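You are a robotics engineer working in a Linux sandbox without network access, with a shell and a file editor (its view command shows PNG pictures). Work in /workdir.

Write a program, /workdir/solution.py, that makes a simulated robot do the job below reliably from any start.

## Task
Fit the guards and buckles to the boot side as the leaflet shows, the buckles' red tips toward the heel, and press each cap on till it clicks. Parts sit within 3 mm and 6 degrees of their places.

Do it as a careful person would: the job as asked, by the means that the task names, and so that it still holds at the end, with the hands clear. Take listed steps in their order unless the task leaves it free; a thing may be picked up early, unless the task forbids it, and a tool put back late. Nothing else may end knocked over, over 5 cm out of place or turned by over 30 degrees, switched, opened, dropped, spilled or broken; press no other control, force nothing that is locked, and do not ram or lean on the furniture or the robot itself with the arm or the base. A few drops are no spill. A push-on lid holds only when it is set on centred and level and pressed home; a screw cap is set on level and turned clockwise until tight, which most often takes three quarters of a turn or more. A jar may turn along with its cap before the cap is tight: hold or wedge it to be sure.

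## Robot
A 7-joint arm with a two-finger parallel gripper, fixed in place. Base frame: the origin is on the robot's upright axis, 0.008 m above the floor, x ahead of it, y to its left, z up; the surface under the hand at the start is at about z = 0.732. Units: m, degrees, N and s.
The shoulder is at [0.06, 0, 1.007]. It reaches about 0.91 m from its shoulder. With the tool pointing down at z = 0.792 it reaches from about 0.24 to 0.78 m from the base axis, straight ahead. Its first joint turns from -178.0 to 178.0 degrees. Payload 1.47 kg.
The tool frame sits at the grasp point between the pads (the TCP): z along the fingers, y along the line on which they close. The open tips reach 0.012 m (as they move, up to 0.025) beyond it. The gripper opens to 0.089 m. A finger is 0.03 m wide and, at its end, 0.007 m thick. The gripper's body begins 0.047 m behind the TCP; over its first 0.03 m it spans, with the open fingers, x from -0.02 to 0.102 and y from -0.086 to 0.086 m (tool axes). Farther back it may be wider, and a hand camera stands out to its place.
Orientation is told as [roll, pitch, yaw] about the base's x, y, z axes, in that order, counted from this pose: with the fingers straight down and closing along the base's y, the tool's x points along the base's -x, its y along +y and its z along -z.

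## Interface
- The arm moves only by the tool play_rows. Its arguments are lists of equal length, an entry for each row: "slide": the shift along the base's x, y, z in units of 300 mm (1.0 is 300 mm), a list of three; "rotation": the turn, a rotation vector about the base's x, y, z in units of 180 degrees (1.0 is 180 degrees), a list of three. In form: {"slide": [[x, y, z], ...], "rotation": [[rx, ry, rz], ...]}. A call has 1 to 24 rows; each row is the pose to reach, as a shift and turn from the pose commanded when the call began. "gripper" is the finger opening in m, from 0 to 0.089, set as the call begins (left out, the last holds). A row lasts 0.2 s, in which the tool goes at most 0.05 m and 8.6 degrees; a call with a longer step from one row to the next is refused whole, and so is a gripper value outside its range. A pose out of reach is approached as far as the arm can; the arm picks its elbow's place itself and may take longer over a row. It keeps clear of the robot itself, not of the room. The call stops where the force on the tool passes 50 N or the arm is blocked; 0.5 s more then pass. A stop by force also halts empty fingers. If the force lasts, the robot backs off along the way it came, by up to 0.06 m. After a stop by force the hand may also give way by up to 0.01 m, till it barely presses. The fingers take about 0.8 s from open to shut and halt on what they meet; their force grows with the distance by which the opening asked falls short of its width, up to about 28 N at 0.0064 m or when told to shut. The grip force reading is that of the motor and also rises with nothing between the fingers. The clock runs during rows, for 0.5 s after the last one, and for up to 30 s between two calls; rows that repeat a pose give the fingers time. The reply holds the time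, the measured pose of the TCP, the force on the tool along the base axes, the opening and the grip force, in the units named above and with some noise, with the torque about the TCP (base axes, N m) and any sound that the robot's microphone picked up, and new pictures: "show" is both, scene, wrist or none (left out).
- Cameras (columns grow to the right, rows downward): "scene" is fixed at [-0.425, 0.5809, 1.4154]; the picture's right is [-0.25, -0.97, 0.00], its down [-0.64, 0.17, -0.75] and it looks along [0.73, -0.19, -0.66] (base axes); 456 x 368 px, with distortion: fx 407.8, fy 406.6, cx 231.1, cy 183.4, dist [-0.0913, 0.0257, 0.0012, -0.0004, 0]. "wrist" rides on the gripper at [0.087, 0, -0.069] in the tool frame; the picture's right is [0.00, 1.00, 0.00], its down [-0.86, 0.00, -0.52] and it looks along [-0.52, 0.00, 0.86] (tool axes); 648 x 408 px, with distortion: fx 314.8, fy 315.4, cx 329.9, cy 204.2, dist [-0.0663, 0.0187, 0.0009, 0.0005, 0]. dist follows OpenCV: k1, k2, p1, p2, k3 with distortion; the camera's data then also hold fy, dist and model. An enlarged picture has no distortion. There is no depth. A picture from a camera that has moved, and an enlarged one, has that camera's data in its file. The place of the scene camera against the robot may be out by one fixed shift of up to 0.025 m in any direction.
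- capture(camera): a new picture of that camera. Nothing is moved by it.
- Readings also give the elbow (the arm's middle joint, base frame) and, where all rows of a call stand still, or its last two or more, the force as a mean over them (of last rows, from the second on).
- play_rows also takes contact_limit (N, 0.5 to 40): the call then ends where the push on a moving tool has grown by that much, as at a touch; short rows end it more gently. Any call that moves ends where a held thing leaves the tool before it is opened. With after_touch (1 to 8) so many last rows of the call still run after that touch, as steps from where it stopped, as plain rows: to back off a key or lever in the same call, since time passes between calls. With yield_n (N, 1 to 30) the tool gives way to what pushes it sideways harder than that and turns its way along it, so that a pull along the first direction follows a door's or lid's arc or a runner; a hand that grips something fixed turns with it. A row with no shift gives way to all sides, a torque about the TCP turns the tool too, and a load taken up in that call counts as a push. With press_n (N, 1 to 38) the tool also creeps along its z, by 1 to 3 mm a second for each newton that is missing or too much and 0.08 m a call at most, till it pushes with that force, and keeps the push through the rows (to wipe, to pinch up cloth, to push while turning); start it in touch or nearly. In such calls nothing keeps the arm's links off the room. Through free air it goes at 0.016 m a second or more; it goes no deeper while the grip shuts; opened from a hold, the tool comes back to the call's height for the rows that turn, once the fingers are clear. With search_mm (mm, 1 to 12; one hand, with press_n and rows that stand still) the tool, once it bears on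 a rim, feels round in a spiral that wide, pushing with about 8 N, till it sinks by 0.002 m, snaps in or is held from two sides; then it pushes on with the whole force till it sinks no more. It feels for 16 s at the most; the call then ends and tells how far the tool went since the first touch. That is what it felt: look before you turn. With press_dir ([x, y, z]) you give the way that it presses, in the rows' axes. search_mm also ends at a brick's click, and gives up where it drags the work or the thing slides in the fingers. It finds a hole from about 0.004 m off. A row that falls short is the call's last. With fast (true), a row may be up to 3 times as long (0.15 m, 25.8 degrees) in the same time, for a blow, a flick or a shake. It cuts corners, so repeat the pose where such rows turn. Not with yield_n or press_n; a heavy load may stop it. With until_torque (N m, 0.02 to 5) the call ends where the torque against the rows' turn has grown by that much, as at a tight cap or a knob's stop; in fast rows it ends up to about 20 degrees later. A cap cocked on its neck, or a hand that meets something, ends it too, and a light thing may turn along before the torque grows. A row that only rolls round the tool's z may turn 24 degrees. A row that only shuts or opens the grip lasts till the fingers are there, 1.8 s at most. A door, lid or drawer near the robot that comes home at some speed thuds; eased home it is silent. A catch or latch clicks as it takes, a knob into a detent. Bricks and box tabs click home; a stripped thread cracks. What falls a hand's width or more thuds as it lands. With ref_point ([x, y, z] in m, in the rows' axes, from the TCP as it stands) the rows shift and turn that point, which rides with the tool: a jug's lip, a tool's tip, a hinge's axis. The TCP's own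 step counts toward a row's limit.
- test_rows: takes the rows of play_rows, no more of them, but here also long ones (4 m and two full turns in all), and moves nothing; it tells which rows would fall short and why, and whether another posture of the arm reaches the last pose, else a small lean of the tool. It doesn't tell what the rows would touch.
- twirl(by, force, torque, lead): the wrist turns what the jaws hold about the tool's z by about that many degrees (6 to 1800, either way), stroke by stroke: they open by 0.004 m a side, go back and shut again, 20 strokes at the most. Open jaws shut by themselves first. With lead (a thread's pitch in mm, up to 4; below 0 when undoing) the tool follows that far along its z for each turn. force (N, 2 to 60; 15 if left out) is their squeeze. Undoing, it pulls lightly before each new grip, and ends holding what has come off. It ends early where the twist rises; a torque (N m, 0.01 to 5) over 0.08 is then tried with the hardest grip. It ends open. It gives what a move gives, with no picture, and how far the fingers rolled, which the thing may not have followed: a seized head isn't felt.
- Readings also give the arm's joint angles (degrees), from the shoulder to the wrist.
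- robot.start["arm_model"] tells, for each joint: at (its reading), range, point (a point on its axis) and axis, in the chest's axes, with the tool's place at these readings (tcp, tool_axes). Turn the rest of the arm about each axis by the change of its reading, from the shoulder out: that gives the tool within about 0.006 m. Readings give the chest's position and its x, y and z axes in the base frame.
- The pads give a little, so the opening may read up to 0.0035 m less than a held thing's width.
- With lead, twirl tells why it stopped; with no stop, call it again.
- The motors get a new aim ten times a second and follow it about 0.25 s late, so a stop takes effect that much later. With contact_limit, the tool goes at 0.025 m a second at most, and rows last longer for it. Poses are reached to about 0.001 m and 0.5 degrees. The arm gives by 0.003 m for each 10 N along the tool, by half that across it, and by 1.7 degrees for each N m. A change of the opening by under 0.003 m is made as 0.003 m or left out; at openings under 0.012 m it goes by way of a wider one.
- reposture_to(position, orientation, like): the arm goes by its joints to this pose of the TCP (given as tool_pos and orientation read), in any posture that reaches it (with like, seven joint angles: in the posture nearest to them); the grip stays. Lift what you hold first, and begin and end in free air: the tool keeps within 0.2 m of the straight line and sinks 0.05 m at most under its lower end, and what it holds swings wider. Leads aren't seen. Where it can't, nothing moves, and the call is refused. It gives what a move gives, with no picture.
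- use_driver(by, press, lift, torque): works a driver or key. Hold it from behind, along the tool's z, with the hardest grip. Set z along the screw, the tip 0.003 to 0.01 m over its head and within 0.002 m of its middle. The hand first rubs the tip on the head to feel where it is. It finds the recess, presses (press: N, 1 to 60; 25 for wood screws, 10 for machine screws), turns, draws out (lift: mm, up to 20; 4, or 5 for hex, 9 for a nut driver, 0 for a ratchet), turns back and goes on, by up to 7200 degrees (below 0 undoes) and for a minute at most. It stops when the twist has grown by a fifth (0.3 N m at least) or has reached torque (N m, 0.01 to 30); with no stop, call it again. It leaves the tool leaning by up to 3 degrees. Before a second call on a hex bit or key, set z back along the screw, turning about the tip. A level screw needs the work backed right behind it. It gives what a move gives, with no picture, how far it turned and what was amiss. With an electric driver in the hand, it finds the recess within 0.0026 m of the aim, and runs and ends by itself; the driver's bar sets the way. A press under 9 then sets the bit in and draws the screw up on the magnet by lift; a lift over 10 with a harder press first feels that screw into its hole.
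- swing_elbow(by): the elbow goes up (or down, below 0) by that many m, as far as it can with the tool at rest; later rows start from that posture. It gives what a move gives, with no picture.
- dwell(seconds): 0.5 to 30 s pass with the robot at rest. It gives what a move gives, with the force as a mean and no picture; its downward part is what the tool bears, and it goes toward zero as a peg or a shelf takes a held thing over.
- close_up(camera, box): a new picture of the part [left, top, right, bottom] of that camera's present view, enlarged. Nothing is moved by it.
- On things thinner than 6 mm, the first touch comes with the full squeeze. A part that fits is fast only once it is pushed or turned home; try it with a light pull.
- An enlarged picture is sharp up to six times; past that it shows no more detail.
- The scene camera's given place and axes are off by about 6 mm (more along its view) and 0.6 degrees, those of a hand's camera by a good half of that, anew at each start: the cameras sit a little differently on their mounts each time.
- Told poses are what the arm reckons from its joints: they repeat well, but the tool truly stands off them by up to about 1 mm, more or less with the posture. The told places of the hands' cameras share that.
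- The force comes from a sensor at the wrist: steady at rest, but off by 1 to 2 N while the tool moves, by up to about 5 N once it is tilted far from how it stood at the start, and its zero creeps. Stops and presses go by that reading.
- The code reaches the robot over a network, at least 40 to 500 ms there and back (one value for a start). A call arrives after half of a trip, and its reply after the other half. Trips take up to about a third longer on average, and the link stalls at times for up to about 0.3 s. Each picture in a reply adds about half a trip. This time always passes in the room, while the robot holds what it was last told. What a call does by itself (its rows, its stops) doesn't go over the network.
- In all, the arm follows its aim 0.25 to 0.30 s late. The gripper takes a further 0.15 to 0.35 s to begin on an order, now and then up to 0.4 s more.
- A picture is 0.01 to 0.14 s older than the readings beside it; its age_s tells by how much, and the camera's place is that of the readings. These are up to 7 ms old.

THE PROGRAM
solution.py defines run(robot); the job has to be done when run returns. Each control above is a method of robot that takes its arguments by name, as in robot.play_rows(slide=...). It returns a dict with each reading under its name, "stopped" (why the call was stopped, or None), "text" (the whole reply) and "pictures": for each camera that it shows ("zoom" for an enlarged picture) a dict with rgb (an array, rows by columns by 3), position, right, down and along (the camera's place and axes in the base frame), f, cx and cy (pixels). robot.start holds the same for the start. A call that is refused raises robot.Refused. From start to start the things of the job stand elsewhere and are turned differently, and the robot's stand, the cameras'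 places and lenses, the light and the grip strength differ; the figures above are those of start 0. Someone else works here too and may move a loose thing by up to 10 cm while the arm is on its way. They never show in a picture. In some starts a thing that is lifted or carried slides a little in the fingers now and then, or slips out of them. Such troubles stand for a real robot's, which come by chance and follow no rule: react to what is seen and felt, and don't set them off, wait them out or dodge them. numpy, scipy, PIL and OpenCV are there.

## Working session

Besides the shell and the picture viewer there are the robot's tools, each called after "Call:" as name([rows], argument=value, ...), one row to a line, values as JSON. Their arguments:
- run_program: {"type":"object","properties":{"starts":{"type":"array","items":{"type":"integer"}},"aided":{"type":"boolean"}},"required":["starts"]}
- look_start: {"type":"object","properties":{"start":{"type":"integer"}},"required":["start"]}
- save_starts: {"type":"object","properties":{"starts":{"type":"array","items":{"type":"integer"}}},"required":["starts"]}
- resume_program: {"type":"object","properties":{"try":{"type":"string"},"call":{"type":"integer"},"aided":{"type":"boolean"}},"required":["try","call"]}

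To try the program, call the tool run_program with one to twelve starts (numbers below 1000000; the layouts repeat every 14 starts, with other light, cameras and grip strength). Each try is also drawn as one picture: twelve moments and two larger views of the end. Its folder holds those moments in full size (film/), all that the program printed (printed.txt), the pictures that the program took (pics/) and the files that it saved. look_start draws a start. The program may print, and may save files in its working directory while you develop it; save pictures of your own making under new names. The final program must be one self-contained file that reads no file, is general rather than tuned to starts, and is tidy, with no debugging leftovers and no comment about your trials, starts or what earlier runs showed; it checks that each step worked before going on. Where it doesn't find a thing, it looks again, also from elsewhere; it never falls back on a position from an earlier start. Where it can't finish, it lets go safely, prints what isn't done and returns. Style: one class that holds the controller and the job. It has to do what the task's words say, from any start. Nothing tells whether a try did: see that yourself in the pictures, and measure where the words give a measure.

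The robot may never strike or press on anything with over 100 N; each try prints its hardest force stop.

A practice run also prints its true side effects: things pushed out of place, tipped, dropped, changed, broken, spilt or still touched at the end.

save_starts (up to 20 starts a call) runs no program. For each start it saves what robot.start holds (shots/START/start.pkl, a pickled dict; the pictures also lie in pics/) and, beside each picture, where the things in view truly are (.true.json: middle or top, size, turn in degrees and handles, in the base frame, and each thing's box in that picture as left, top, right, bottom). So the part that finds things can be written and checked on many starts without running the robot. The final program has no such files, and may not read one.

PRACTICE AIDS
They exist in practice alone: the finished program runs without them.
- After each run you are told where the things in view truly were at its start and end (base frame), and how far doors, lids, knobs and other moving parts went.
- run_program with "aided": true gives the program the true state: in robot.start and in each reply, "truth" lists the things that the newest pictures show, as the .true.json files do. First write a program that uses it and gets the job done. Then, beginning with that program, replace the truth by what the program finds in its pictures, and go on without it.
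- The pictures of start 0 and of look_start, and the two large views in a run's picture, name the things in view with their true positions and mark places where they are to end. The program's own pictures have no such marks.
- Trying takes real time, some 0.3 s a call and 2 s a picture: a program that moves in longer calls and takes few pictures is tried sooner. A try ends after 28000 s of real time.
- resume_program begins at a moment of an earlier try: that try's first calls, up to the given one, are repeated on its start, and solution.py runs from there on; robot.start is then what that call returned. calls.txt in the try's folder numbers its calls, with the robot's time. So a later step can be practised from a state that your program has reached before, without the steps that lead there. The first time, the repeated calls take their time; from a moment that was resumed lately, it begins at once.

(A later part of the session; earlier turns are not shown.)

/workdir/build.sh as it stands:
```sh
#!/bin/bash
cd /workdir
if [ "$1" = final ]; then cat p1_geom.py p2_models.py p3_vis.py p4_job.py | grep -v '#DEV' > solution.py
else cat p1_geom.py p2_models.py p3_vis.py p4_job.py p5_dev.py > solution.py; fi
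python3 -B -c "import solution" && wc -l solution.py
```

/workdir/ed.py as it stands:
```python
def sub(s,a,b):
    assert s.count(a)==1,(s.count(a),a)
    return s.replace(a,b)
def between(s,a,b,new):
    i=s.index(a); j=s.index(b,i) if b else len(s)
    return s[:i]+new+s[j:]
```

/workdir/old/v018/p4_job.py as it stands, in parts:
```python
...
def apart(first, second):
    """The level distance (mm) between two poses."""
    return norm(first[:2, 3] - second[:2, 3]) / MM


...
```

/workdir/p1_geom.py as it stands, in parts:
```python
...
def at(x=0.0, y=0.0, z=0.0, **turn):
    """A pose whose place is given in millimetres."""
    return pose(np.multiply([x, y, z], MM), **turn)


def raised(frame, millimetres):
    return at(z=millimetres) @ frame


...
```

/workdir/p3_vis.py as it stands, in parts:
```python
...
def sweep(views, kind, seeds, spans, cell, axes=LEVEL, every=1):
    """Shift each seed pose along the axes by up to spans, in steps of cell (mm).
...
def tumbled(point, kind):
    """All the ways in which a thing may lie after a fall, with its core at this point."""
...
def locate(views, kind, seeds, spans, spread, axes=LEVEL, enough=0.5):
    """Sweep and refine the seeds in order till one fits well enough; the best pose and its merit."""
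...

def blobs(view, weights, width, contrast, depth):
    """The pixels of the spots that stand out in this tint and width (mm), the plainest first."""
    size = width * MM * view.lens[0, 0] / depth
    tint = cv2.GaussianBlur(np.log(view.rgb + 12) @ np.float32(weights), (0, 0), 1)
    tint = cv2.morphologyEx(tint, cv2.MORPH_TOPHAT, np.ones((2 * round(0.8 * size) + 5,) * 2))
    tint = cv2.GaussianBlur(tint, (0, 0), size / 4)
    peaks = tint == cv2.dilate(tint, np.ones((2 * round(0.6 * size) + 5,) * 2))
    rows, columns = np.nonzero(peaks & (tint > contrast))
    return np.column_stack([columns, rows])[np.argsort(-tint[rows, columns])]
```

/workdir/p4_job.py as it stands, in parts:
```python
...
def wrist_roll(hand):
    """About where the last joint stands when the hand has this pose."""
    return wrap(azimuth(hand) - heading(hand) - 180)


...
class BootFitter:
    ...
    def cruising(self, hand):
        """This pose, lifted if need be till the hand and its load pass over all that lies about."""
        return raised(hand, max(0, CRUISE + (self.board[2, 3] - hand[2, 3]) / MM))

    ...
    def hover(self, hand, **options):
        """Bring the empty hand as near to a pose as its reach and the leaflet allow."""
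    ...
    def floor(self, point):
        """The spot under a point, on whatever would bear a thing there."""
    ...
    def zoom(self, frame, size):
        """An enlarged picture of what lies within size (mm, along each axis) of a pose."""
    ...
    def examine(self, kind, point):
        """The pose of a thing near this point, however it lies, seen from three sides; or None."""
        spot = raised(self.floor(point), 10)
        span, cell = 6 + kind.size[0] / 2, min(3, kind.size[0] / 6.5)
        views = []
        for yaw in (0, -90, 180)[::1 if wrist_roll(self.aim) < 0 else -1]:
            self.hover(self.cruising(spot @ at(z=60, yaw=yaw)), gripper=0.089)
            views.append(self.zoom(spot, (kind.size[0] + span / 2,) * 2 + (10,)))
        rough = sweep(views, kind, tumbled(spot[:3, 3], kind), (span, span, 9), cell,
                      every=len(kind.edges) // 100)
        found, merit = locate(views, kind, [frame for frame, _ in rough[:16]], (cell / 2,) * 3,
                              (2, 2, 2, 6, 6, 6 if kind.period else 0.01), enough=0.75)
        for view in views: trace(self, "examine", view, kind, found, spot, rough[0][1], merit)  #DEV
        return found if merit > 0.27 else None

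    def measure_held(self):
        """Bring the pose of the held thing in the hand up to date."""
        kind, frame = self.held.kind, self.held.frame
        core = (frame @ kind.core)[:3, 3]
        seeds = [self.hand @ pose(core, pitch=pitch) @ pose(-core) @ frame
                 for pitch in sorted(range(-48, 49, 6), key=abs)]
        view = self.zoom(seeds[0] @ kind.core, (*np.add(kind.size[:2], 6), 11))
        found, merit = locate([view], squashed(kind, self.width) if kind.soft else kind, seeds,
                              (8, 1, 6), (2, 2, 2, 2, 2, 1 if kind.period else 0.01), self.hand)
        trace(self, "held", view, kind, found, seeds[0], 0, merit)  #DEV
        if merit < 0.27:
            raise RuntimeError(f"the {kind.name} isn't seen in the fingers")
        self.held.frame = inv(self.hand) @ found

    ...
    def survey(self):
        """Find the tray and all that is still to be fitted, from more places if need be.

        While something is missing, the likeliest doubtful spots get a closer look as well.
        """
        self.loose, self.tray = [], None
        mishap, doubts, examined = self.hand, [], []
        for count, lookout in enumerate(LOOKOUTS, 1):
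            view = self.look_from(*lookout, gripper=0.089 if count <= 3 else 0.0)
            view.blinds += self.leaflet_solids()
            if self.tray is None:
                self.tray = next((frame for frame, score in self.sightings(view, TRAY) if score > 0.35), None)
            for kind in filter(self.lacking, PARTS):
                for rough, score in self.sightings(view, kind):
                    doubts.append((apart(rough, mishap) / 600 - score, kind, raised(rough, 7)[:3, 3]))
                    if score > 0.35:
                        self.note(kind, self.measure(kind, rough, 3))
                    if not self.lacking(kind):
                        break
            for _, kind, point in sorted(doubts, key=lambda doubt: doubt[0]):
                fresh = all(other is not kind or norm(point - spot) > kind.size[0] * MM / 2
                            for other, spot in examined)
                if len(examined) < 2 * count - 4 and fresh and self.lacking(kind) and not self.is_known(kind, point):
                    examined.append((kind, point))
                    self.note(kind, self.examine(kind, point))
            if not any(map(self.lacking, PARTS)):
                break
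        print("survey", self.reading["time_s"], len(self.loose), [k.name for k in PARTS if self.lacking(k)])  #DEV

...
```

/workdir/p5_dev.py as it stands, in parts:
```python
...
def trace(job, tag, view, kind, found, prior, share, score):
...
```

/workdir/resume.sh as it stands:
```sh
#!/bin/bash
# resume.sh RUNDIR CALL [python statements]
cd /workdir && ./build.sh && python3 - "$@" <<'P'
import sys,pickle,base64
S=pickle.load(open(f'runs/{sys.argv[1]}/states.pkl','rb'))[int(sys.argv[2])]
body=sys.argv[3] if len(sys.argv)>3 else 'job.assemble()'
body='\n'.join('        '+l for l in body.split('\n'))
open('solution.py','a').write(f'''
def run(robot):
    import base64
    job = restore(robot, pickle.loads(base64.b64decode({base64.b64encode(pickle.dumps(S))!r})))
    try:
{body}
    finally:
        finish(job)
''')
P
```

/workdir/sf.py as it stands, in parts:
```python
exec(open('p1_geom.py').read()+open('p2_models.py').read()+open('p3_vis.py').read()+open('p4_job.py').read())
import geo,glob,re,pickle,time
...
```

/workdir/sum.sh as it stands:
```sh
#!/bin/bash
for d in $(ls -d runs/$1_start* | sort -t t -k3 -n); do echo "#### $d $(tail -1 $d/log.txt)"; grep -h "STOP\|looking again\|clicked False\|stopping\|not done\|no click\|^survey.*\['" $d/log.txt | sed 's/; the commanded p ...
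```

```bash
cd /workdir && python3 - <<'E'
from ed import *
t=open('p3_vis.py').read()
t=sub(t,'def blobs(','''def locate_fallen(views, kind, point):
    """The pose and merit of a thing that lies anyhow near a point; each view judges it alone."""
    def settled(views, frame, slack):
        spread = np.multiply(slack, (1, 1, 1, 3, 3, 3 if kind.period else 0.01))
        return locate(views, kind, [frame], (cell / 2,) * 3, spread)

    span, cell, seeds = 6 + kind.size[0] / 2, min(3, kind.size[0] / 6.5), []
    for spans, step in (((span, span, 9), cell), ((2.1 * cell,) * 3, cell / 3)):
        ranked = sweep(views, kind, tumbled(point, kind), spans, step, every=len(kind.edges) // 100)
        seeds += [frame for frame, _ in ranked[:30]]
        point = (ranked[0][0] @ kind.core)[:3, 3]
    frames = [settled(views, seed, 2)[0] for seed in seeds]
    merits = [np.mean([settled([view], frame, 0.5)[1] for view in views]) for frame in frames]
    return frames[np.argmax(merits)], max(merits)


def blobs(''')
open('p3_vis.py','w').write(t)
t=open('p4_job.py').read()
t=between(t,'        spot = raised(self.floor(point), 10)','    def measure_held','''        spot, views = raised(self.floor(point), 10), []
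        for yaw in (0, -90, 180)[::1 if wrist_roll(self.aim) < 0 else -1]:
            self.hover(self.cruising(spot @ at(z=60, yaw=yaw)), gripper=0.089)
            views.append(self.zoom(spot, (1.25 * kind.size[0] + 3,) * 2 + (10,)))
        found, merit = locate_fallen(views, kind, spot[:3, 3])
        for view in views: trace(self, "examine", view, kind, found, spot, 0, merit)  #DEV
        return found if merit > 0.3 else None

''')
t=sub(t,'apart(rough, mishap) / 600','apart(rough, mishap) / 1500')
open('p4_job.py','w').write(t)
E
./resume.sh 018_start10 166 'job.aim = job.hand
job.survey()
job.fill(job.seats[4])'
```

```text
1179 solution.py
```

Call:
resume_program(try="018_start10", call=166)

```text
start 10: the program ran to its end; ended at 313 s after 66 calls; force stops 0; side effects: none; picture: runs/021_start10/film.png
truly, at the start (base frame, m): blue heel guard middle [0.365, 0.317, 0.75], turned -81.0 degrees; white toe slider middle [0.513, 0.326, 0.75], turned -35.0 degrees; lever buckle middle [0.477, 0.45, 0.75], turned 0.0 degrees; lever buckle middle [0.369, 0.448, 0.75], turned 80.0 degrees; lever buckle middle [0.528, 0.538, 0.75], turned -4.0 degrees; yellow ankle pad middle [0.53, -0.097, 0.747], turned 131.0 degrees; grey ankle disc middle [0.683, -0.226, 0.748], turned 52.0 degrees; brass rivet cap middle [0.339, -0.119, 0.752], turned -88.0 degrees; brass rivet cap middle [0.34, -0.162, 0.752], turned -88.0 degrees; brass rivet cap middle [0.342, -0.205, 0.752], turned -88.0 degrees; brass rivet cap middle [0.343, -0.248, 0.752], turned -88.0 degrees; brass rivet cap middle [0.382, -0.117, 0.752], turned -88.0 degrees; brass rivet cap middle [0.383, -0.16, 0.752], turned -88.0 degrees; brass rivet cap middle [0.385, -0.203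, 0.752], turned -88.0 degrees; brass rivet cap middle [0.386, -0.246, 0.752], turned -88.0 degrees; brass rivet cap middle [0.424, -0.115, 0.752], turned -88.0 degrees
truly, at the end (base frame, m): blue heel guard middle [0.332, 0.193, 0.768], turned -84.0 degrees; white toe slider middle [0.348, 0.027, 0.768], turned -84.0 degrees; lever buckle middle [0.477, 0.45, 0.75], turned 0.0 degrees; lever buckle middle [0.528, 0.538, 0.75], turned -4.0 degrees; yellow ankle pad middle [0.53, -0.097, 0.747], turned 131.0 degrees; grey ankle disc middle [0.683, -0.226, 0.748], turned 52.0 degrees; brass rivet cap middle [0.329, 0.22, 0.77], turned 55.0 degrees; brass rivet cap middle [0.34, -0.162, 0.752], turned -88.0 degrees; brass rivet cap middle [0.342, -0.205, 0.752], turned -88.0 degrees; brass rivet cap middle [0.343, -0.248, 0.752], turned -88.0 degrees; brass rivet cap middle [0.351, -0.01, 0.77], turned 89.0 degrees; brass rivet cap middle [0.383, -0.16, 0.752], turned -88.0 degrees; brass rivet cap middle [0.385, -0.203, 0.752], turned -88.0 degrees; brass rivet cap middle [0.386, -0.246, 0.752], turned -88.0 degrees; brass rivet cap middle [0.344, 0.064, 0.77], turned -89.0 degrees; brass rivet cap middle [0.426, -0.158, 0.752], turned -88.0 degrees
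```

```bash
cd /workdir && grep -v "sight" runs/021_start10/log.txt | tail -n +15| head -70 | cut -c1-170
```

```text
  [14] measure buckle: at [-276.4  107.4  -17.6] 84 lean 0 d [-0.5  0.4  0.5] [-0.  -0.1  0.3] score 0.78 n 257
  [15] examine brass cap: at [  58.9 -103.6    4.1] 121 lean 90 d [ 1.  -2.7 -2.9] [-91.7  51.9  91.3] score 0.64 n 138
  [16] examine brass cap: at [  58.9 -103.6    4.1] 121 lean 90 d [ 1.  -2.7 -2.9] [-91.7  51.9  91.3] score 0.64 n 108
  [17] examine brass cap: at [  58.9 -103.6    4.1] 121 lean 90 d [ 1.  -2.7 -2.9] [-91.7  51.9  91.3] score 0.64 n 101
survey 250.1 14 []
== call 29 seat 4 brass cap 250.1
  [18] measure blue heel guard: at [-34.9 -63.3   0.4] 0 lean 0 d [0.1 0.7 0.4] [-0.3 -0.   0.1] score 0.81 n 290
pick brass cap 261.4 [-59.  -0.  -0.] [ 11.5    0.   -21.39] 27.0 6.9
  [19] measure brass cap: at [  59.1 -103.6    3.6] 121 lean 90 d [ 0.4 -0.2 -0.1] [-0.3 -0.2 -0.2] score 0.73 n 112
   down [-0.34  0.1   0.74] [51.6, -16.8, -34.4, 167.2, -20.2, 28.3, -1.1] None
   width 12.8 [-0.3, -0.9, 3.1]
  [20] held brass cap: at [140.1  97.7  35.4] -90 lean 30 d [-0.1  0.1 -0.4] [0.1 0.  0. ] score 0.78 n 62
   put [-0.35  0.12  7.12] 30 60 [-0.1, -0.1, -0.5] [22.4, 43.5, -18.7, 158.3, -4.1, -80.5, 13.2]
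pick brass cap 282.9 [-90.  -0.   0.] [  8.     0.   -21.39] 27.0 23.2
  [21] measure brass cap: at [139.7  94.5  -3. ] -90 lean 0 d [ 5.5 -0.3  0. ] [-0.1  0.1 -0.1] score 0.80 n 112
   down [-0.18  0.15 -0.17] [-15.4, 16.5, 19.5, 131.2, -9.5, 33.6, 5.2] None
   width 12.8 [0.0, -0.4, -0.2]
  [22] held brass cap: at [-61.3 -63.8  35.9] 0 lean 0 d [0.4 0.6 0. ] [ 0.2  0.1 -0. ] score 0.73 n 62
  [23] board boot side: at [-0.2  0.4  0. ] 0 lean 0 d [-0.2  0.4  0. ] [ 0. -0. -0.] share 1.00 score 0.00 n 55
   in [-0.1  0.2  1.5] [0.0, -0.3, 0.9] [2.7, -2.2, 38.2, 152.9, 2.3, 28.9, -57.3] stopped in row 8: the force on the tool 
  [23] held brass cap: at [-62.4 -63.3   5.3] 0 lean 0 d [-0.1  0.  -0.2] [ 0.  -0.1 -0. ] score 0.71 n 61
   seated [-0.22  0.24  1.33]
   press [ 0.23  0.18 -0.03] [-2.3, -2.3, 17.6] None snap
  [24] measure brass cap: at [-62.3 -63.4   4.2] 1 lean 0 d [-0.3  0.6  0.2] [-0.   0.2  0.6] score 0.86 n 112
DONE xxxxx-------------
```

```bash
cd /workdir && ./resume.sh 018_start8 85 'job.aim = job.hand
job.survey()
job.seats=job.seats[:3]
job.assemble()'
```

```text
1179 solution.py
```

Call:
resume_program(try="018_start8", call=85)

```text
start 8: the program crashed; ended at 648 s after 196 calls; force stops 0; side effects: none; picture: runs/022_start8/film.png
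truly, at the start (base frame, m): blue heel guard middle [0.049, 0.749, 0.751], turned 135.0 degrees; white toe slider middle [0.061, 0.511, 0.751], turned -89.0 degrees; lever buckle middle [0.154, 0.596, 0.751], turned 168.0 degrees; lever buckle middle [0.216, 0.755, 0.751], turned -102.0 degrees; lever buckle middle [-0.002, 0.576, 0.751], turned 26.0 degrees; yellow ankle pad middle [0.591, 0.304, 0.748], turned -60.0 degrees; grey ankle disc middle [0.677, 0.231, 0.749], turned 158.0 degrees; brass rivet cap middle [0.425, 0.159, 0.753], turned -33.0 degrees; brass rivet cap middle [0.461, 0.136, 0.753], turned -33.0 degrees; brass rivet cap middle [0.497, 0.112, 0.753], turned -33.0 degrees; brass rivet cap middle [0.533, 0.089, 0.753], turned -33.0 degrees; brass rivet cap middle [0.449, 0.195, 0.753], turned -33.0 degrees; brass rivet cap middle [0.485, 0.172, 0.753], turned -33.0 degrees; brass rivet cap middle [0.521, 0.148, 0.753], turned -33.0 degrees; brass rivet cap middle [0.557, 0.125, 0.753], turned -33.0 degrees; brass rivet cap middle [0.472, 0.231, 0.753], turned -33.0 degrees
truly, at the end (base frame, m): blue heel guard middle [0.049, 0.749, 0.751], turned 135.0 degrees; white toe slider middle [0.289, 0.307, 0.775], turned -42.0 degrees; lever buckle middle [0.154, 0.596, 0.751], turned 168.0 degrees; lever buckle middle [0.216, 0.755, 0.751], turned -102.0 degrees; lever buckle middle [-0.002, 0.576, 0.751], turned 26.0 degrees; yellow ankle pad middle [0.591, 0.304, 0.748], turned -60.0 degrees; grey ankle disc middle [0.677, 0.231, 0.749], turned 158.0 degrees; brass rivet cap middle [0.425, 0.159, 0.753], turned -33.0 degrees; brass rivet cap middle [0.461, 0.136, 0.753], turned -33.0 degrees; brass rivet cap middle [0.497, 0.112, 0.753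], turned -33.0 degrees; brass rivet cap middle [0.533, 0.089, 0.753], turned -33.0 degrees; brass rivet cap middle [0.449, 0.195, 0.753], turned -33.0 degrees; brass rivet cap middle [0.485, 0.172, 0.753], turned -33.0 degrees; brass rivet cap middle [0.521, 0.148, 0.753], turned -33.0 degrees; brass rivet cap middle [0.557, 0.125, 0.753], turned -33.0 degrees; brass rivet cap middle [0.472, 0.231, 0.753], turned -33.0 degrees
Traceback (most recent call last):
  File "solution.py", line 1188, in run
    job.assemble()
    ~~~~~~~~~~~~^^
  File "solution.py", line 1079, in assemble
    self.fill(seat)
    ~~~~~~~~~^^^^^^
  File "solution.py", line 1159, in fill
    return _fill(self, seat)
  File "solution.py", line 1058, in fill
    self.pick(min(things, key=lambda thing: apart(thing.frame, self.board)))
    ~~~~~~~~~^^^^^^^^^^^^^^^^^^^^^^^^^^^^^^^^^^^^^^^^^^^^^^^^^^^^^^^^^^^^^^^
  File "solution.py", line 936, in pick
    raise RuntimeError(f"the {kind.name} isn't where it was")
RuntimeError: the white toe slider isn't where it was
```

```bash
cd /workdir && grep -v "sight b\|measure brass" runs/022_start8/log.txt | head -70 | cut -c1-170;  ./resume.sh 018_start0 324 'job.aim = job.hand
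job.survey()
job.assemble()'
```

```text
  [0] sight tray: at [372.1 -17.6 -18. ] 10 lean 0 d [-15.5   3.9   0. ] [-0. -0. 10.] score 0.94 n 144
  [0] sight yellow ankle pad: at [332.6 144.  -18. ] 0 lean 0 d [0. 0. 0.] [-0. -0. -0.] score 0.92 n 151
  [0] measure yellow ankle pad: at [333.5 144.  -18.3] 0 lean 0 d [ 0.3  0.5 -0.3] [ 0.1 -0.   0. ] score 0.95 n 151
  [11] sight red cap: at [386.1  26.5 -14. ] 0 lean 0 d [2.4 0.  0. ] [-0. -0. -0.] score 0.90 n 110
  [11] measure red cap: at [385.8  27.  -13.4] 0 lean 0 d [0.1 0.5 0.7] [-0.2 -0.2 -0. ] score 0.69 n 109
  [12] sight grey ankle disc: at [333.6 143.7 -18. ] 0 lean 0 d [0. 0. 0.] [-0. -0. -0.] score 0.87 n 150
  [12] measure grey ankle disc: at [333.2 143.3 -18. ] 0 lean 0 d [-2.   0.4  0.1] [-0.3 -0.2 -0. ] score 0.23 n 150
  [13] sight grey ankle disc: at [444.6 154.7 -18. ] 0 lean 0 d [-1.2  0.   0. ] [-0. -0. -0.] score 0.67 n 155
  [13] measure grey ankle disc: at [445.1 154.6 -18.1] 0 lean 0 d [ 0.5  0.1 -0.1] [-0.1 -0.   0. ] score 0.71 n 155
  [14] sight white toe slider: at [123.8 -72.3  -0. ] 5 lean 0 d [-25.8  -7.4   0. ] [-0. -0.  5.] score 0.35 n 344
  [14] sight white toe slider: at [-94.2 -41.6  -3. ] 85 lean 0 d [-1.8  9.2  0. ] [ 0. -0. 85.] score 0.38 n 149
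  [14] measure white toe slider: at [-91.4 -41.1  -3. ] 90 lean 0 d [-0.7 -3.3 -0. ] [0.3 0.  4. ] score 0.01 n 282
  [15] sight white toe slider: at [ 92.4 -72.    0. ] 0 lean 0 d [12.9  0.   0. ] [-0. -0. -0.] score 0.31 n 345
  [15] sight white toe slider: at [202.2 -85.5  -0. ] 85 lean 0 d [11.  -1.8  0. ] [ 0. -0. 85.] score 0.34 n 155
  [15] measure blue heel guard: at [-364.4   68.9  -18.9] 1 lean 0 d [-1.6 -0.  -0.9] [ 0.1  0.2 -0.1] score 0.77 n 282
  [16] measure buckle: at [-251.1  192.1  -17.6] -57 lean 0 d [ 0.2 -1.   0.4] [-0.1  0.1 -0.1] score 0.64 n 281
  [17] measure buckle: at [-276.   -89.   -17.8] 71 lean 0 d [-0.7  0.7  0.2] [-0.2  0.1  0.5] score 0.63 n 259
  [18] measure buckle: at [-180.5   36.2  -17.1] -147 lean 0 d [0.5 0.3 1. ] [-0.1  0.1  0.1] score 0.75 n 266
  [19] sight white toe slider: at [-100.8  -47.9   -3. ] 95 lean 0 d [-0. -0.  0.] [-0.  0. 95.] score 0.39 n 376
  [19] measure white toe slider: at [-99.9 -46.7  -2.9] 89 lean 1 d [ 0.2 -0.   0.1] [ 0.6  0.1 -0.4] score 0.04 n 344
  [20] sight white toe slider: at [-515.9  210.2  -18. ] 160 lean 0 d [20.2 16.6  0. ] [ -0.  -0. 160.] score 0.27 n 0
  [20] sight white toe slider: at [-514.7 -195.2  -18. ] 20 lean 0 d [ 14.7 -14.7   0. ] [-0. -0. 20.] score 0.34 n 0
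  [20] sight white toe slider: at [-171.3   41.7  -18. ] 30 lean 0 d [-12.9  -7.4   0. ] [ 0. -0. 30.] score 0.45 n 365
  [20] measure white toe slider: at [-172.6   40.5  -17.8] 32 lean 1 d [-1.8  0.5  0.2] [-0.3  1.2 -0.8] score 0.11 n 383
  [21] sight white toe slider: at [-186.4   31.3  -18. ] 35 lean 0 d [-5.5 -5.5  0. ] [-0. -0. 35.] score 0.48 n 367
  [21] measure white toe slider: at [-187.5   30.6  -18. ] 35 lean 1 d [-0.9  0.5  0.1] [-0.2 -0.9 -0.4] score 0.11 n 374
  [22] sight white toe slider: at [ -89.7 -171.2  -18. ] 5 lean 0 d [ 0.  -3.7  0. ] [-0. -0.  5.] score 0.37 n 241
  [22] measure white toe slider: at [ -88.6 -172.6  -18. ] 0 lean 0 d [ 0.1 -0.4 -0. ] [-0.4 -0.2 -0. ] score 0.05 n 293
  [23] sight white toe slider: at [-100.9  183.4   -0. ] 90 lean 0 d [-23.9 -12.9   0. ] [-0. -0. 90.] score 0.42 n 299
  [23] measure white toe slider: at [-100.8  183.8   -0.1] 91 lean 1 d [ 0.5  0.8 -0.1] [0.5 0.4 1.8] score 0.03 n 345
  [24] examine white toe slider: at [ 181.5 -113.3    2.1] -151 lean 100 d [-20.7 -27.8  -4.9] [ -31.4 -121.2 -102.1] score 0.21 n 189
  [25] examine white toe slider: at [ 181.5 -113.3    2.1] -151 lean 100 d [-20.7 -27.8  -4.9] [ -31.4 -121.2 -102.1] score 0.21 n 330
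  [26] examine white toe slider: at [ 181.5 -113.3    2.1] -151 lean 100 d [-20.7 -27.8  -4.9] [ -31.4 -121.2 -102.1] score 0.21 n 126
  [27] examine white toe slider: at [115.5 -85.6   0.6] 156 lean 82 d [ -8.3 -13.3  -9.4] [  22.3 -105.5  121. ] score 0.31 n 173
  [28] examine white toe slider: at [115.5 -85.6   0.6] 156 lean 82 d [ -8.3 -13.3  -9.4] [  22.3 -105.5  121. ] score 0.31 n 201
  [29] examine white toe slider: at [115.5 -85.6   0.6] 156 lean 82 d [ -8.3 -13.3  -9.4] [  22.3 -105.5  121. ] score 0.31 n 124
survey 144.6 18 []
== call 44 seat 0 white toe slider 144.6
pick white toe slider 144.6 [-93.   0.  -0.] [-11.5    0.   -17.99] 64 114.1
  [30] measure white toe slider: at [123.4 -83.1   0.9] 150 lean 82 d [-7.  -3.8 -2.4] [-1.4  3.5 -2.6] score 0.04 n 201
  [31] examine white toe slider: at [111.7 -81.1   7.6] 158 lean 96 d [-3.8  4.6 -2.4] [  26.6 -120.7  109.7] score 0.20 n 199
  [32] examine white toe slider: at [111.7 -81.1   7.6] 158 lean 96 d [-3.8  4.6 -2.4] [  26.6 -120.7  109.7] score 0.20 n 192
  [33] examine white toe slider: at [111.7 -81.1   7.6] 158 lean 96 d [-3.8  4.6 -2.4] [  26.6 -120.7  109.7] score 0.20 n 201
the white toe slider isn't where it was; looking again
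  [34] sight tray: at [372.7 -18.6 -18. ] 10 lean 0 d [-11.6   3.9   0. ] [-0. -0. 10.] score 0.95 n 144
  [35] sight white toe slider: at [-94.9 -40.2  -3. ] 85 lean 0 d [-3.7 11.   0. ] [ 0. -0. 85.] score 0.37 n 120
  [35] measure white toe slider: at [-92.7 -38.9  -3. ] 83 lean 0 d [ 0.6 -1.8  0. ] [-0.4  0.  -3.2] score 0.01 n 275
  [36] sight white toe slider: at [124.5 -70.7  -0. ] 5 lean 0 d [-25.8  -5.5   0. ] [-0. -0.  5.] score 0.38 n 344
  [36] measure white toe slider: at [120.9 -70.8   0.8] 4 lean 6 d [-1.3  0.4  0.8] [ 4.3  4.6 -1.6] score 0.46 n 345
  [37] sight white toe slider: at [ 95. -73.  -0.] 0 lean 0 d [14.7  0.  -0. ] [-0. -0. -0.] score 0.36 n 345
  [37] measure white toe slider: at [ 98.4 -72.6  -0.1] -2 lean 1 d [ 4.   1.3 -0.1] [ 0.4  0.4 -3.4] score 0.09 n 344
  [38] sight white toe slider: at [ 202.8 -100.5   -0. ] 0 lean 0 d [ 11.  -16.6  -0. ] [-0. -0. -0.] score 0.32 n 69
  [38] measure blue heel guard: at [-364.5   68.8  -18.6] 1 lean 0 d [-1.4 -0.1 -0.6] [ 0.2  0.2 -0.1] score 0.77 n 282
  [39] sight white toe slider: at [-101.2  -47.    -3. ] 95 lean 0 d [-0. -0.  0.] [-0.  0. 95.] score 0.41 n 376
  [39] measure white toe slider: at [-100.3  -46.4   -2.9] 90 lean 1 d [-0.3  0.5  0.1] [0.6 0.  0.1] score 0.04 n 343
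  [40] sight white toe slider: at [-522.9 -198.7  -18. ] 20 lean 0 d [  9.2 -16.6   0. ] [-0. -0. 20.] score 0.33 n 0
  [40] sight white toe slider: at [-516.6  211.7  -18. ] 160 lean 0 d [18.4 18.4  0. ] [ -0.  -0. 160.] score 0.25 n 0
  [40] sight white toe slider: at [-171.2   42.3  -18. ] 30 lean 0 d [-14.7  -7.4   0. ] [ 0. -0. 30.] score 0.44 n 365
  [40] measure white toe slider: at [-172.7   40.6  -17.8] 32 lean 2 d [-1.8  0.3  0.2] [-0.1  1.5  0.5] score 0.11 n 383
  [41] sight white toe slider: at [-171.9   41.9  -18. ] 35 lean 0 d [9.2 5.5 0. ] [-0. -0. 35.] score 0.48 n 383
  [41] measure white toe slider: at [-172.8   40.5  -17.9] 32 lean 0 d [-1.9  0.6  0. ] [-0.1 -0.2 -1.2] score 0.13 n 383
  [42] sight white toe slider: at [ -90.  -171.2  -18. ] 5 lean 0 d [-0.  -3.7  0. ] [-0. -0.  5.] score 0.34 n 272
  [42] sight white toe slider: at [-100.7  191.4   -3. ] 90 lean 0 d [-22.1  -7.4   0. ] [-0. -0. 90.] score 0.42 n 287
  [42] measure white toe slider: at [-100.6  192.8   -2.9] 90 lean 1 d [1.3 0.7 0. ] [-0.3 -0.7  0.1] score 0.02 n 378
  [43] examine white toe slider: at [115.9 -80.4   4.2] -171 lean 84 d [-6.3 -9.3 -5.8] [   8.2  116.3 -128.4] score 0.24 n 126
  [44] examine white toe slider: at [115.9 -80.4   4.2] -171 lean 84 d [-6.3 -9.3 -5.8] [   8.2  116.3 -128.4] score 0.24 n 194
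  [45] examine white toe slider: at [115.9 -80.4   4.2] -171 lean 84 d [-6.3 -9.3 -5.8] [   8.2  116.3 -128.4] score 0.24 n 205
  [46] examine white toe slider: at [ 94.7 -85.3   4.9] 158 lean 83 d [  0.2 -11.3  -5.1] [  20.5 -107.4  122. ] score 0.32 n 173
  [47] examine white toe slider: at [ 94.7 -85.3   4.9] 158 lean 83 d [  0.2 -11.3  -5.1] [  20.5 -107.4  122. ] score 0.32 n 201
  [48] examine white toe slider: at [ 94.7 -85.3   4.9] 158 lean 83 d [  0.2 -11.3  -5.1] [  20.5 -107.4  122. ] score 0.32 n 206
1179 solution.py
```

Call:
resume_program(try="018_start0", call=324)

```text
start 0: the program ran to its end; ended at 1142 s after 383 calls; force stops 0; side effects: none; picture: runs/023_start0/film.png
truly, at the start (base frame, m): blue heel guard middle [0.04, 0.52, 0.739], turned -53.0 degrees; white toe slider middle [0.246, 0.7, 0.739], turned 112.0 degrees; lever buckle middle [0.118, 0.567, 0.739], turned -120.0 degrees; lever buckle middle [0.042, 0.699, 0.739], turned -154.0 degrees; lever buckle middle [0.186, 0.644, 0.739], turned -31.0 degrees; yellow ankle pad middle [0.664, 0.393, 0.736], turned -121.0 degrees; grey ankle disc middle [0.547, 0.366, 0.737], turned -57.0 degrees; brass rivet cap middle [0.455, 0.215, 0.741], turned -58.0 degrees; brass rivet cap middle [0.478, 0.179, 0.741], turned -58.0 degrees; brass rivet cap middle [0.501, 0.142, 0.741], turned -58.0 degrees; brass rivet cap middle [0.524, 0.106, 0.741], turned -58.0 degrees; brass rivet cap middle [0.491, 0.238, 0.741], turned -58.0 degrees; brass rivet cap middle [0.514, 0.202, 0.741], turned -58.0 degrees; brass rivet cap middle [0.537, 0.165, 0.741], turned -58.0 degrees; brass rivet cap middle [0.56, 0.129, 0.741], turned -58.0 degrees; brass rivet cap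 middle [0.527, 0.261, 0.741], turned -58.0 degrees
truly, at the end (base frame, m): blue heel guard middle [0.168, 0.42, 0.757], turned -40.0 degrees; white toe slider middle [0.295, 0.31, 0.757], turned 139.0 degrees; lever buckle middle [0.338, 0.575, 0.757], turned -41.0 degrees; lever buckle middle [0.276, 0.503, 0.757], turned -40.0 degrees; lever buckle middle [0.307, 0.538, 0.757], turned -41.0 degrees; yellow ankle pad middle [0.235, 0.446, 0.754], turned -151.0 degrees; grey ankle disc middle [0.236, 0.446, 0.763], turned -27.0 degrees; brass rivet cap middle [0.266, 0.334, 0.759], turned 47.0 degrees; brass rivet cap middle [0.188, 0.402, 0.759], turned -151.0 degrees; brass rivet cap middle [0.286, 0.557, 0.759], turned 65.0 degrees; brass rivet cap middle [0.255, 0.52, 0.759], turned 114.0 degrees; brass rivet cap middle [0.322, 0.287, 0.759], turned 136.0 degrees; brass rivet cap middle [0.317, 0.593, 0.759], turned 167.0 degrees; brass rivet cap middle [0.328, 0.52, 0.759], turned 167.0 degrees; brass rivet cap middle [0.297, 0.484, 0.759], turned 165.0 degrees; brass rivet cap middle [0.147, 0.437, 0.759], turned -178.0 degrees
```

```bash
cd /workdir && cat runs/023_start0/log.txt | head -60 | cut -c1-170; ./sum.sh 023
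```

```text
  [0] sight tray: at [389.5 -11.9 -18. ] 165 lean 0 d [19.4 -3.9  0. ] [ -0.   0. 165.] score 0.95 n 144
  [0] sight yellow ankle pad: at [359.5 237.1 -18. ] 0 lean 0 d [0. 0. 0.] [-0. -0.  0.] score 0.92 n 155
  [0] measure yellow ankle pad: at [360.5 237.8 -18.2] 0 lean 0 d [ 0.5  0.5 -0.2] [-0.  -0.3  0. ] score 0.94 n 155
  [1] sight brass cap: at [453.2 -32.8 -14. ] 0 lean 0 d [ 3.6 -3.6  0. ] [-0. -0.  0.] score 0.73 n 114
  [1] measure brass cap: at [452.6 -30.6 -14. ] 0 lean 0 d [-1.9  1.5  0. ] [-0.1 -0.3  0.1] score 0.71 n 114
  [2] sight brass cap: at [440.1 -73.1 -14. ] 0 lean 0 d [ 3.6 -3.6  0. ] [-0. -0.  0.] score 0.70 n 114
  [2] measure brass cap: at [439.9 -71.8 -14. ] 0 lean 0 d [-0.5  0.1  0. ] [-0.2 -0.1 -0. ] score 0.71 n 111
  [3] sight brass cap: at [410.9 -19.  -14. ] 0 lean 0 d [ 2.4 -2.4  0. ] [-0. -0.  0.] score 0.74 n 112
  [3] measure brass cap: at [411.5 -17.9 -14. ] 0 lean 0 d [ 1.4 -1.   0. ] [-0.2 -0.2  0.2] score 0.74 n 112
  [4] sight brass cap: at [216.3 205.2  -3. ] 0 lean 0 d [ 0.  -3.6  0. ] [-0. -0.  0.] score 0.33 n 76
  [4] sight brass cap: at [ 217.8 -101.7   -3. ] 0 lean 0 d [1.2 4.8 0. ] [-0. -0.  0.] score 0.28 n 82
  [4] sight red cap: at [424.7  22.1 -14. ] 0 lean 0 d [ 2.4 -1.2  0. ] [-0. -0.  0.] score 0.89 n 112
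  [4] measure red cap: at [424.2  23.2 -13.5] 0 lean 0 d [0.1 0.6 0.5] [-0.1 -0.5  0.5] score 0.69 n 112
  [5] sight grey ankle disc: at [359.2 236.4 -18. ] 0 lean 0 d [-1.2 -1.2  0. ] [-0. -0.  0.] score 0.88 n 155
  [5] measure grey ankle disc: at [360.2 236.8 -18.3] -4 lean 1 d [ 1.9  0.2 -0.3] [-1.3  0.2 -4. ] score 0.26 n 155
  [6] sight grey ankle disc: at [288.4 141.3 -18. ] 0 lean 0 d [0. 0. 0.] [-0. -0.  0.] score 0.67 n 149
  [6] measure grey ankle disc: at [289.1 141.  -17.8] 0 lean 0 d [1.1 0.2 0.2] [ 0.1  0.  -0. ] score 0.59 n 149
  [7] sight brass cap: at [-34.7 117.2   0. ] 0 lean 0 d [ 1.2 -1.2  0. ] [-0. -0.  0.] score 0.78 n 112
  [7] measure brass cap: at [-34.3 118.1   0.7] 0 lean 1 d [-0.1  0.8  0.7] [-0.5 -0.4 -0.2] score 0.57 n 112
survey 539.6 7 []
== call 13 seat 11 brass cap 539.6
  [8] measure buckle: at [ -6.  117.2   1.1] 0 lean 0 d [-0.   0.2  1.1] [-0.1 -0.   0.1] score 0.55 n 281
pick brass cap 543.7 [0. 0. 0.] [  8.    -0.   -21.39] 27.0 18.2
  [9] measure brass cap: at [-30.7 117.2   1. ] -6 lean 1 d [ 3.6 -0.9  0.3] [-0.3  1.  -6. ] score 0.49 n 112
   down [0.46 0.41 0.39] [67.4, 38.8, 1.2, 94.3, -1.1, 46.8, -65.1] None
   width 12.8 [-2.8, -2.3, 2.7]
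  [10] held brass cap: at [-36.6 117.3  38. ] 0 lean 1 d [-2.8  0.1  3.9] [-0.5 -0.8 -0. ] score 0.54 n 60
  [11] board boot side: at [ 0.1 -0.2  0.1] 0 lean 0 d [ 0.1 -0.2  0.1] [-0.  0. -0.] share 0.97 score 0.00 n 108
   in [0.09 0.46 3.16] [-1.1, -2.0, 3.5] [67.4, 38.0, 1.3, 95.4, -1.2, 46.0, -70.2] None
   search [ 1.   -0.08  0.84] [-0.8, -1.7, 5.7] 
  [11] held brass cap: at [-34.4 116.9   5.7] 0 lean 2 d [-1.5  0.2  0.8] [ 0.7  2.1 -0. ] score 0.43 n 60
   seated [-0.47  0.12  1.59]
   dwell [-0.84 -0.89 -2.54  0.03  0.07  0.07] [66.8, 36.6, 2.3, 95.7, -3.1, 47.1, -68.5]
   press [-0.36 -0.22  0.33] [-1.3, -0.6, 11.2] None None
   press [-0.31 -0.44  0.23] [-0.7, 0.0, 15.8] None None
   press [-0.22 -0.23  0.13] [-1.1, -1.2, 21.3] None None
   press [-0.67 -0.62 -0.77] [-1.5, -0.7, 24.4] None snap
  [12] measure brass cap: at [-34.  117.4   4.4] 0 lean 0 d [-0.   0.4  0.4] [ 0.1  0.  -0.4] score 0.81 n 109
== call 42 seat 12 brass cap 596.4
  [13] measure buckle: at [ -5.6 116.9   1. ] -1 lean 0 d [ 0.4 -0.1  1. ] [-0.2 -0.1 -0.7] score 0.64 n 257
pick brass cap 598.4 [-45.   0.  -0.] [  8.    -0.   -21.39] 27.0 6.4
  [14] measure brass cap: at [411.1 -18.1 -13.7] 0 lean 0 d [-0.4 -0.1  0.3] [0.2 0.1 0. ] score 0.77 n 112
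   down [ 0.44 -0.29 -0.14] [33.4, 26.2, -13.5, 120.0, 10.5, 34.8, -82.5] None
   width 12.8 [-0.9, -0.5, 0.7]
  [15] held brass cap: at [ 21.7 116.2  35.4] -180 lean 0 d [ 0.2  0.5 -0.4] [0. 0. 0.] score 0.62 n 64
  [16] board boot side: at [ 0.2 -0.2  0. ] 0 lean 0 d [ 0.2 -0.2  0. ] [ 0. -0.  0.] share 0.97 score 0.00 n 95
   in [0.31 0.18 1.2 ] [-0.9, -0.5, 0.7] [83.5, 38.2, -25.1, 99.2, 20.8, 47.4, 89.4] stopped in row 8: the force on the tool 
  [16] held brass cap: at [ 22.1 117.1   5.2] 180 lean 0 d [-0.3 -0.4 -0. ] [-0.1  0.1  0. ] score 0.65 n 62
   seated [ 0.05 -0.26  1.15]
   press [-0.45 -0.3   0.26] [-0.7, -1.6, 13.5] None None
   press [-0.46 -0.44  0.36] [-1.5, -2.4, 17.8] None None
   press [-0.51 -0.23  0.26] [-1.0, -2.0, 22.8] None None
   press [-0.81  0.44 -0.94] [-1.6, -2.6, 28.5] None snap
  [17] measure brass cap: at [ 22.2 116.6   4.4] -3 lean 0 d [ 0.2 -0.4  0.4] [ 0.   0.  -2.8] score 0.86 n 112
== call 69 seat 13 brass cap 636.8
  [18] measure buckle: at [-5.9 69.3  0.7] 0 lean 0 d [0.1 0.3 0.7] [0.2 0.1 0. ] score 0.57 n 258
pick brass cap 639.3 [-105.   -0.   -0.] [  8.    -0.   -21.39] 27.0 7.9
  [19] measure brass cap: at [439.9 -71.9 -13.5] -1 lean 0 d [ 0.1 -0.1  0.5] [ 0.5 -0.  -1.1] score 0.81 n 111
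   down [-0.69 -0.22 -0.  ] [41.0, 25.2, -27.5, 124.9, 20.5, 34.1, -34.8] None
   width 12.8 [-0.8, -0.5, 0.5]
#### runs/023_start0 DONE xxxxxxxxxxxxxxxxxx
   STOP 657.2 row 5: the held thing left the tool 3.8 None [16.97 81.1  62.37]
the brass cap slipped out of the fingers; looking again
the brass cap wouldn't go onto its post; looking again
   STOP 945.9 row 14: the held thing left the tool 4.8 None [-42.35  68.56  61.9 ]
the brass cap slipped out of the fingers; looking again
```

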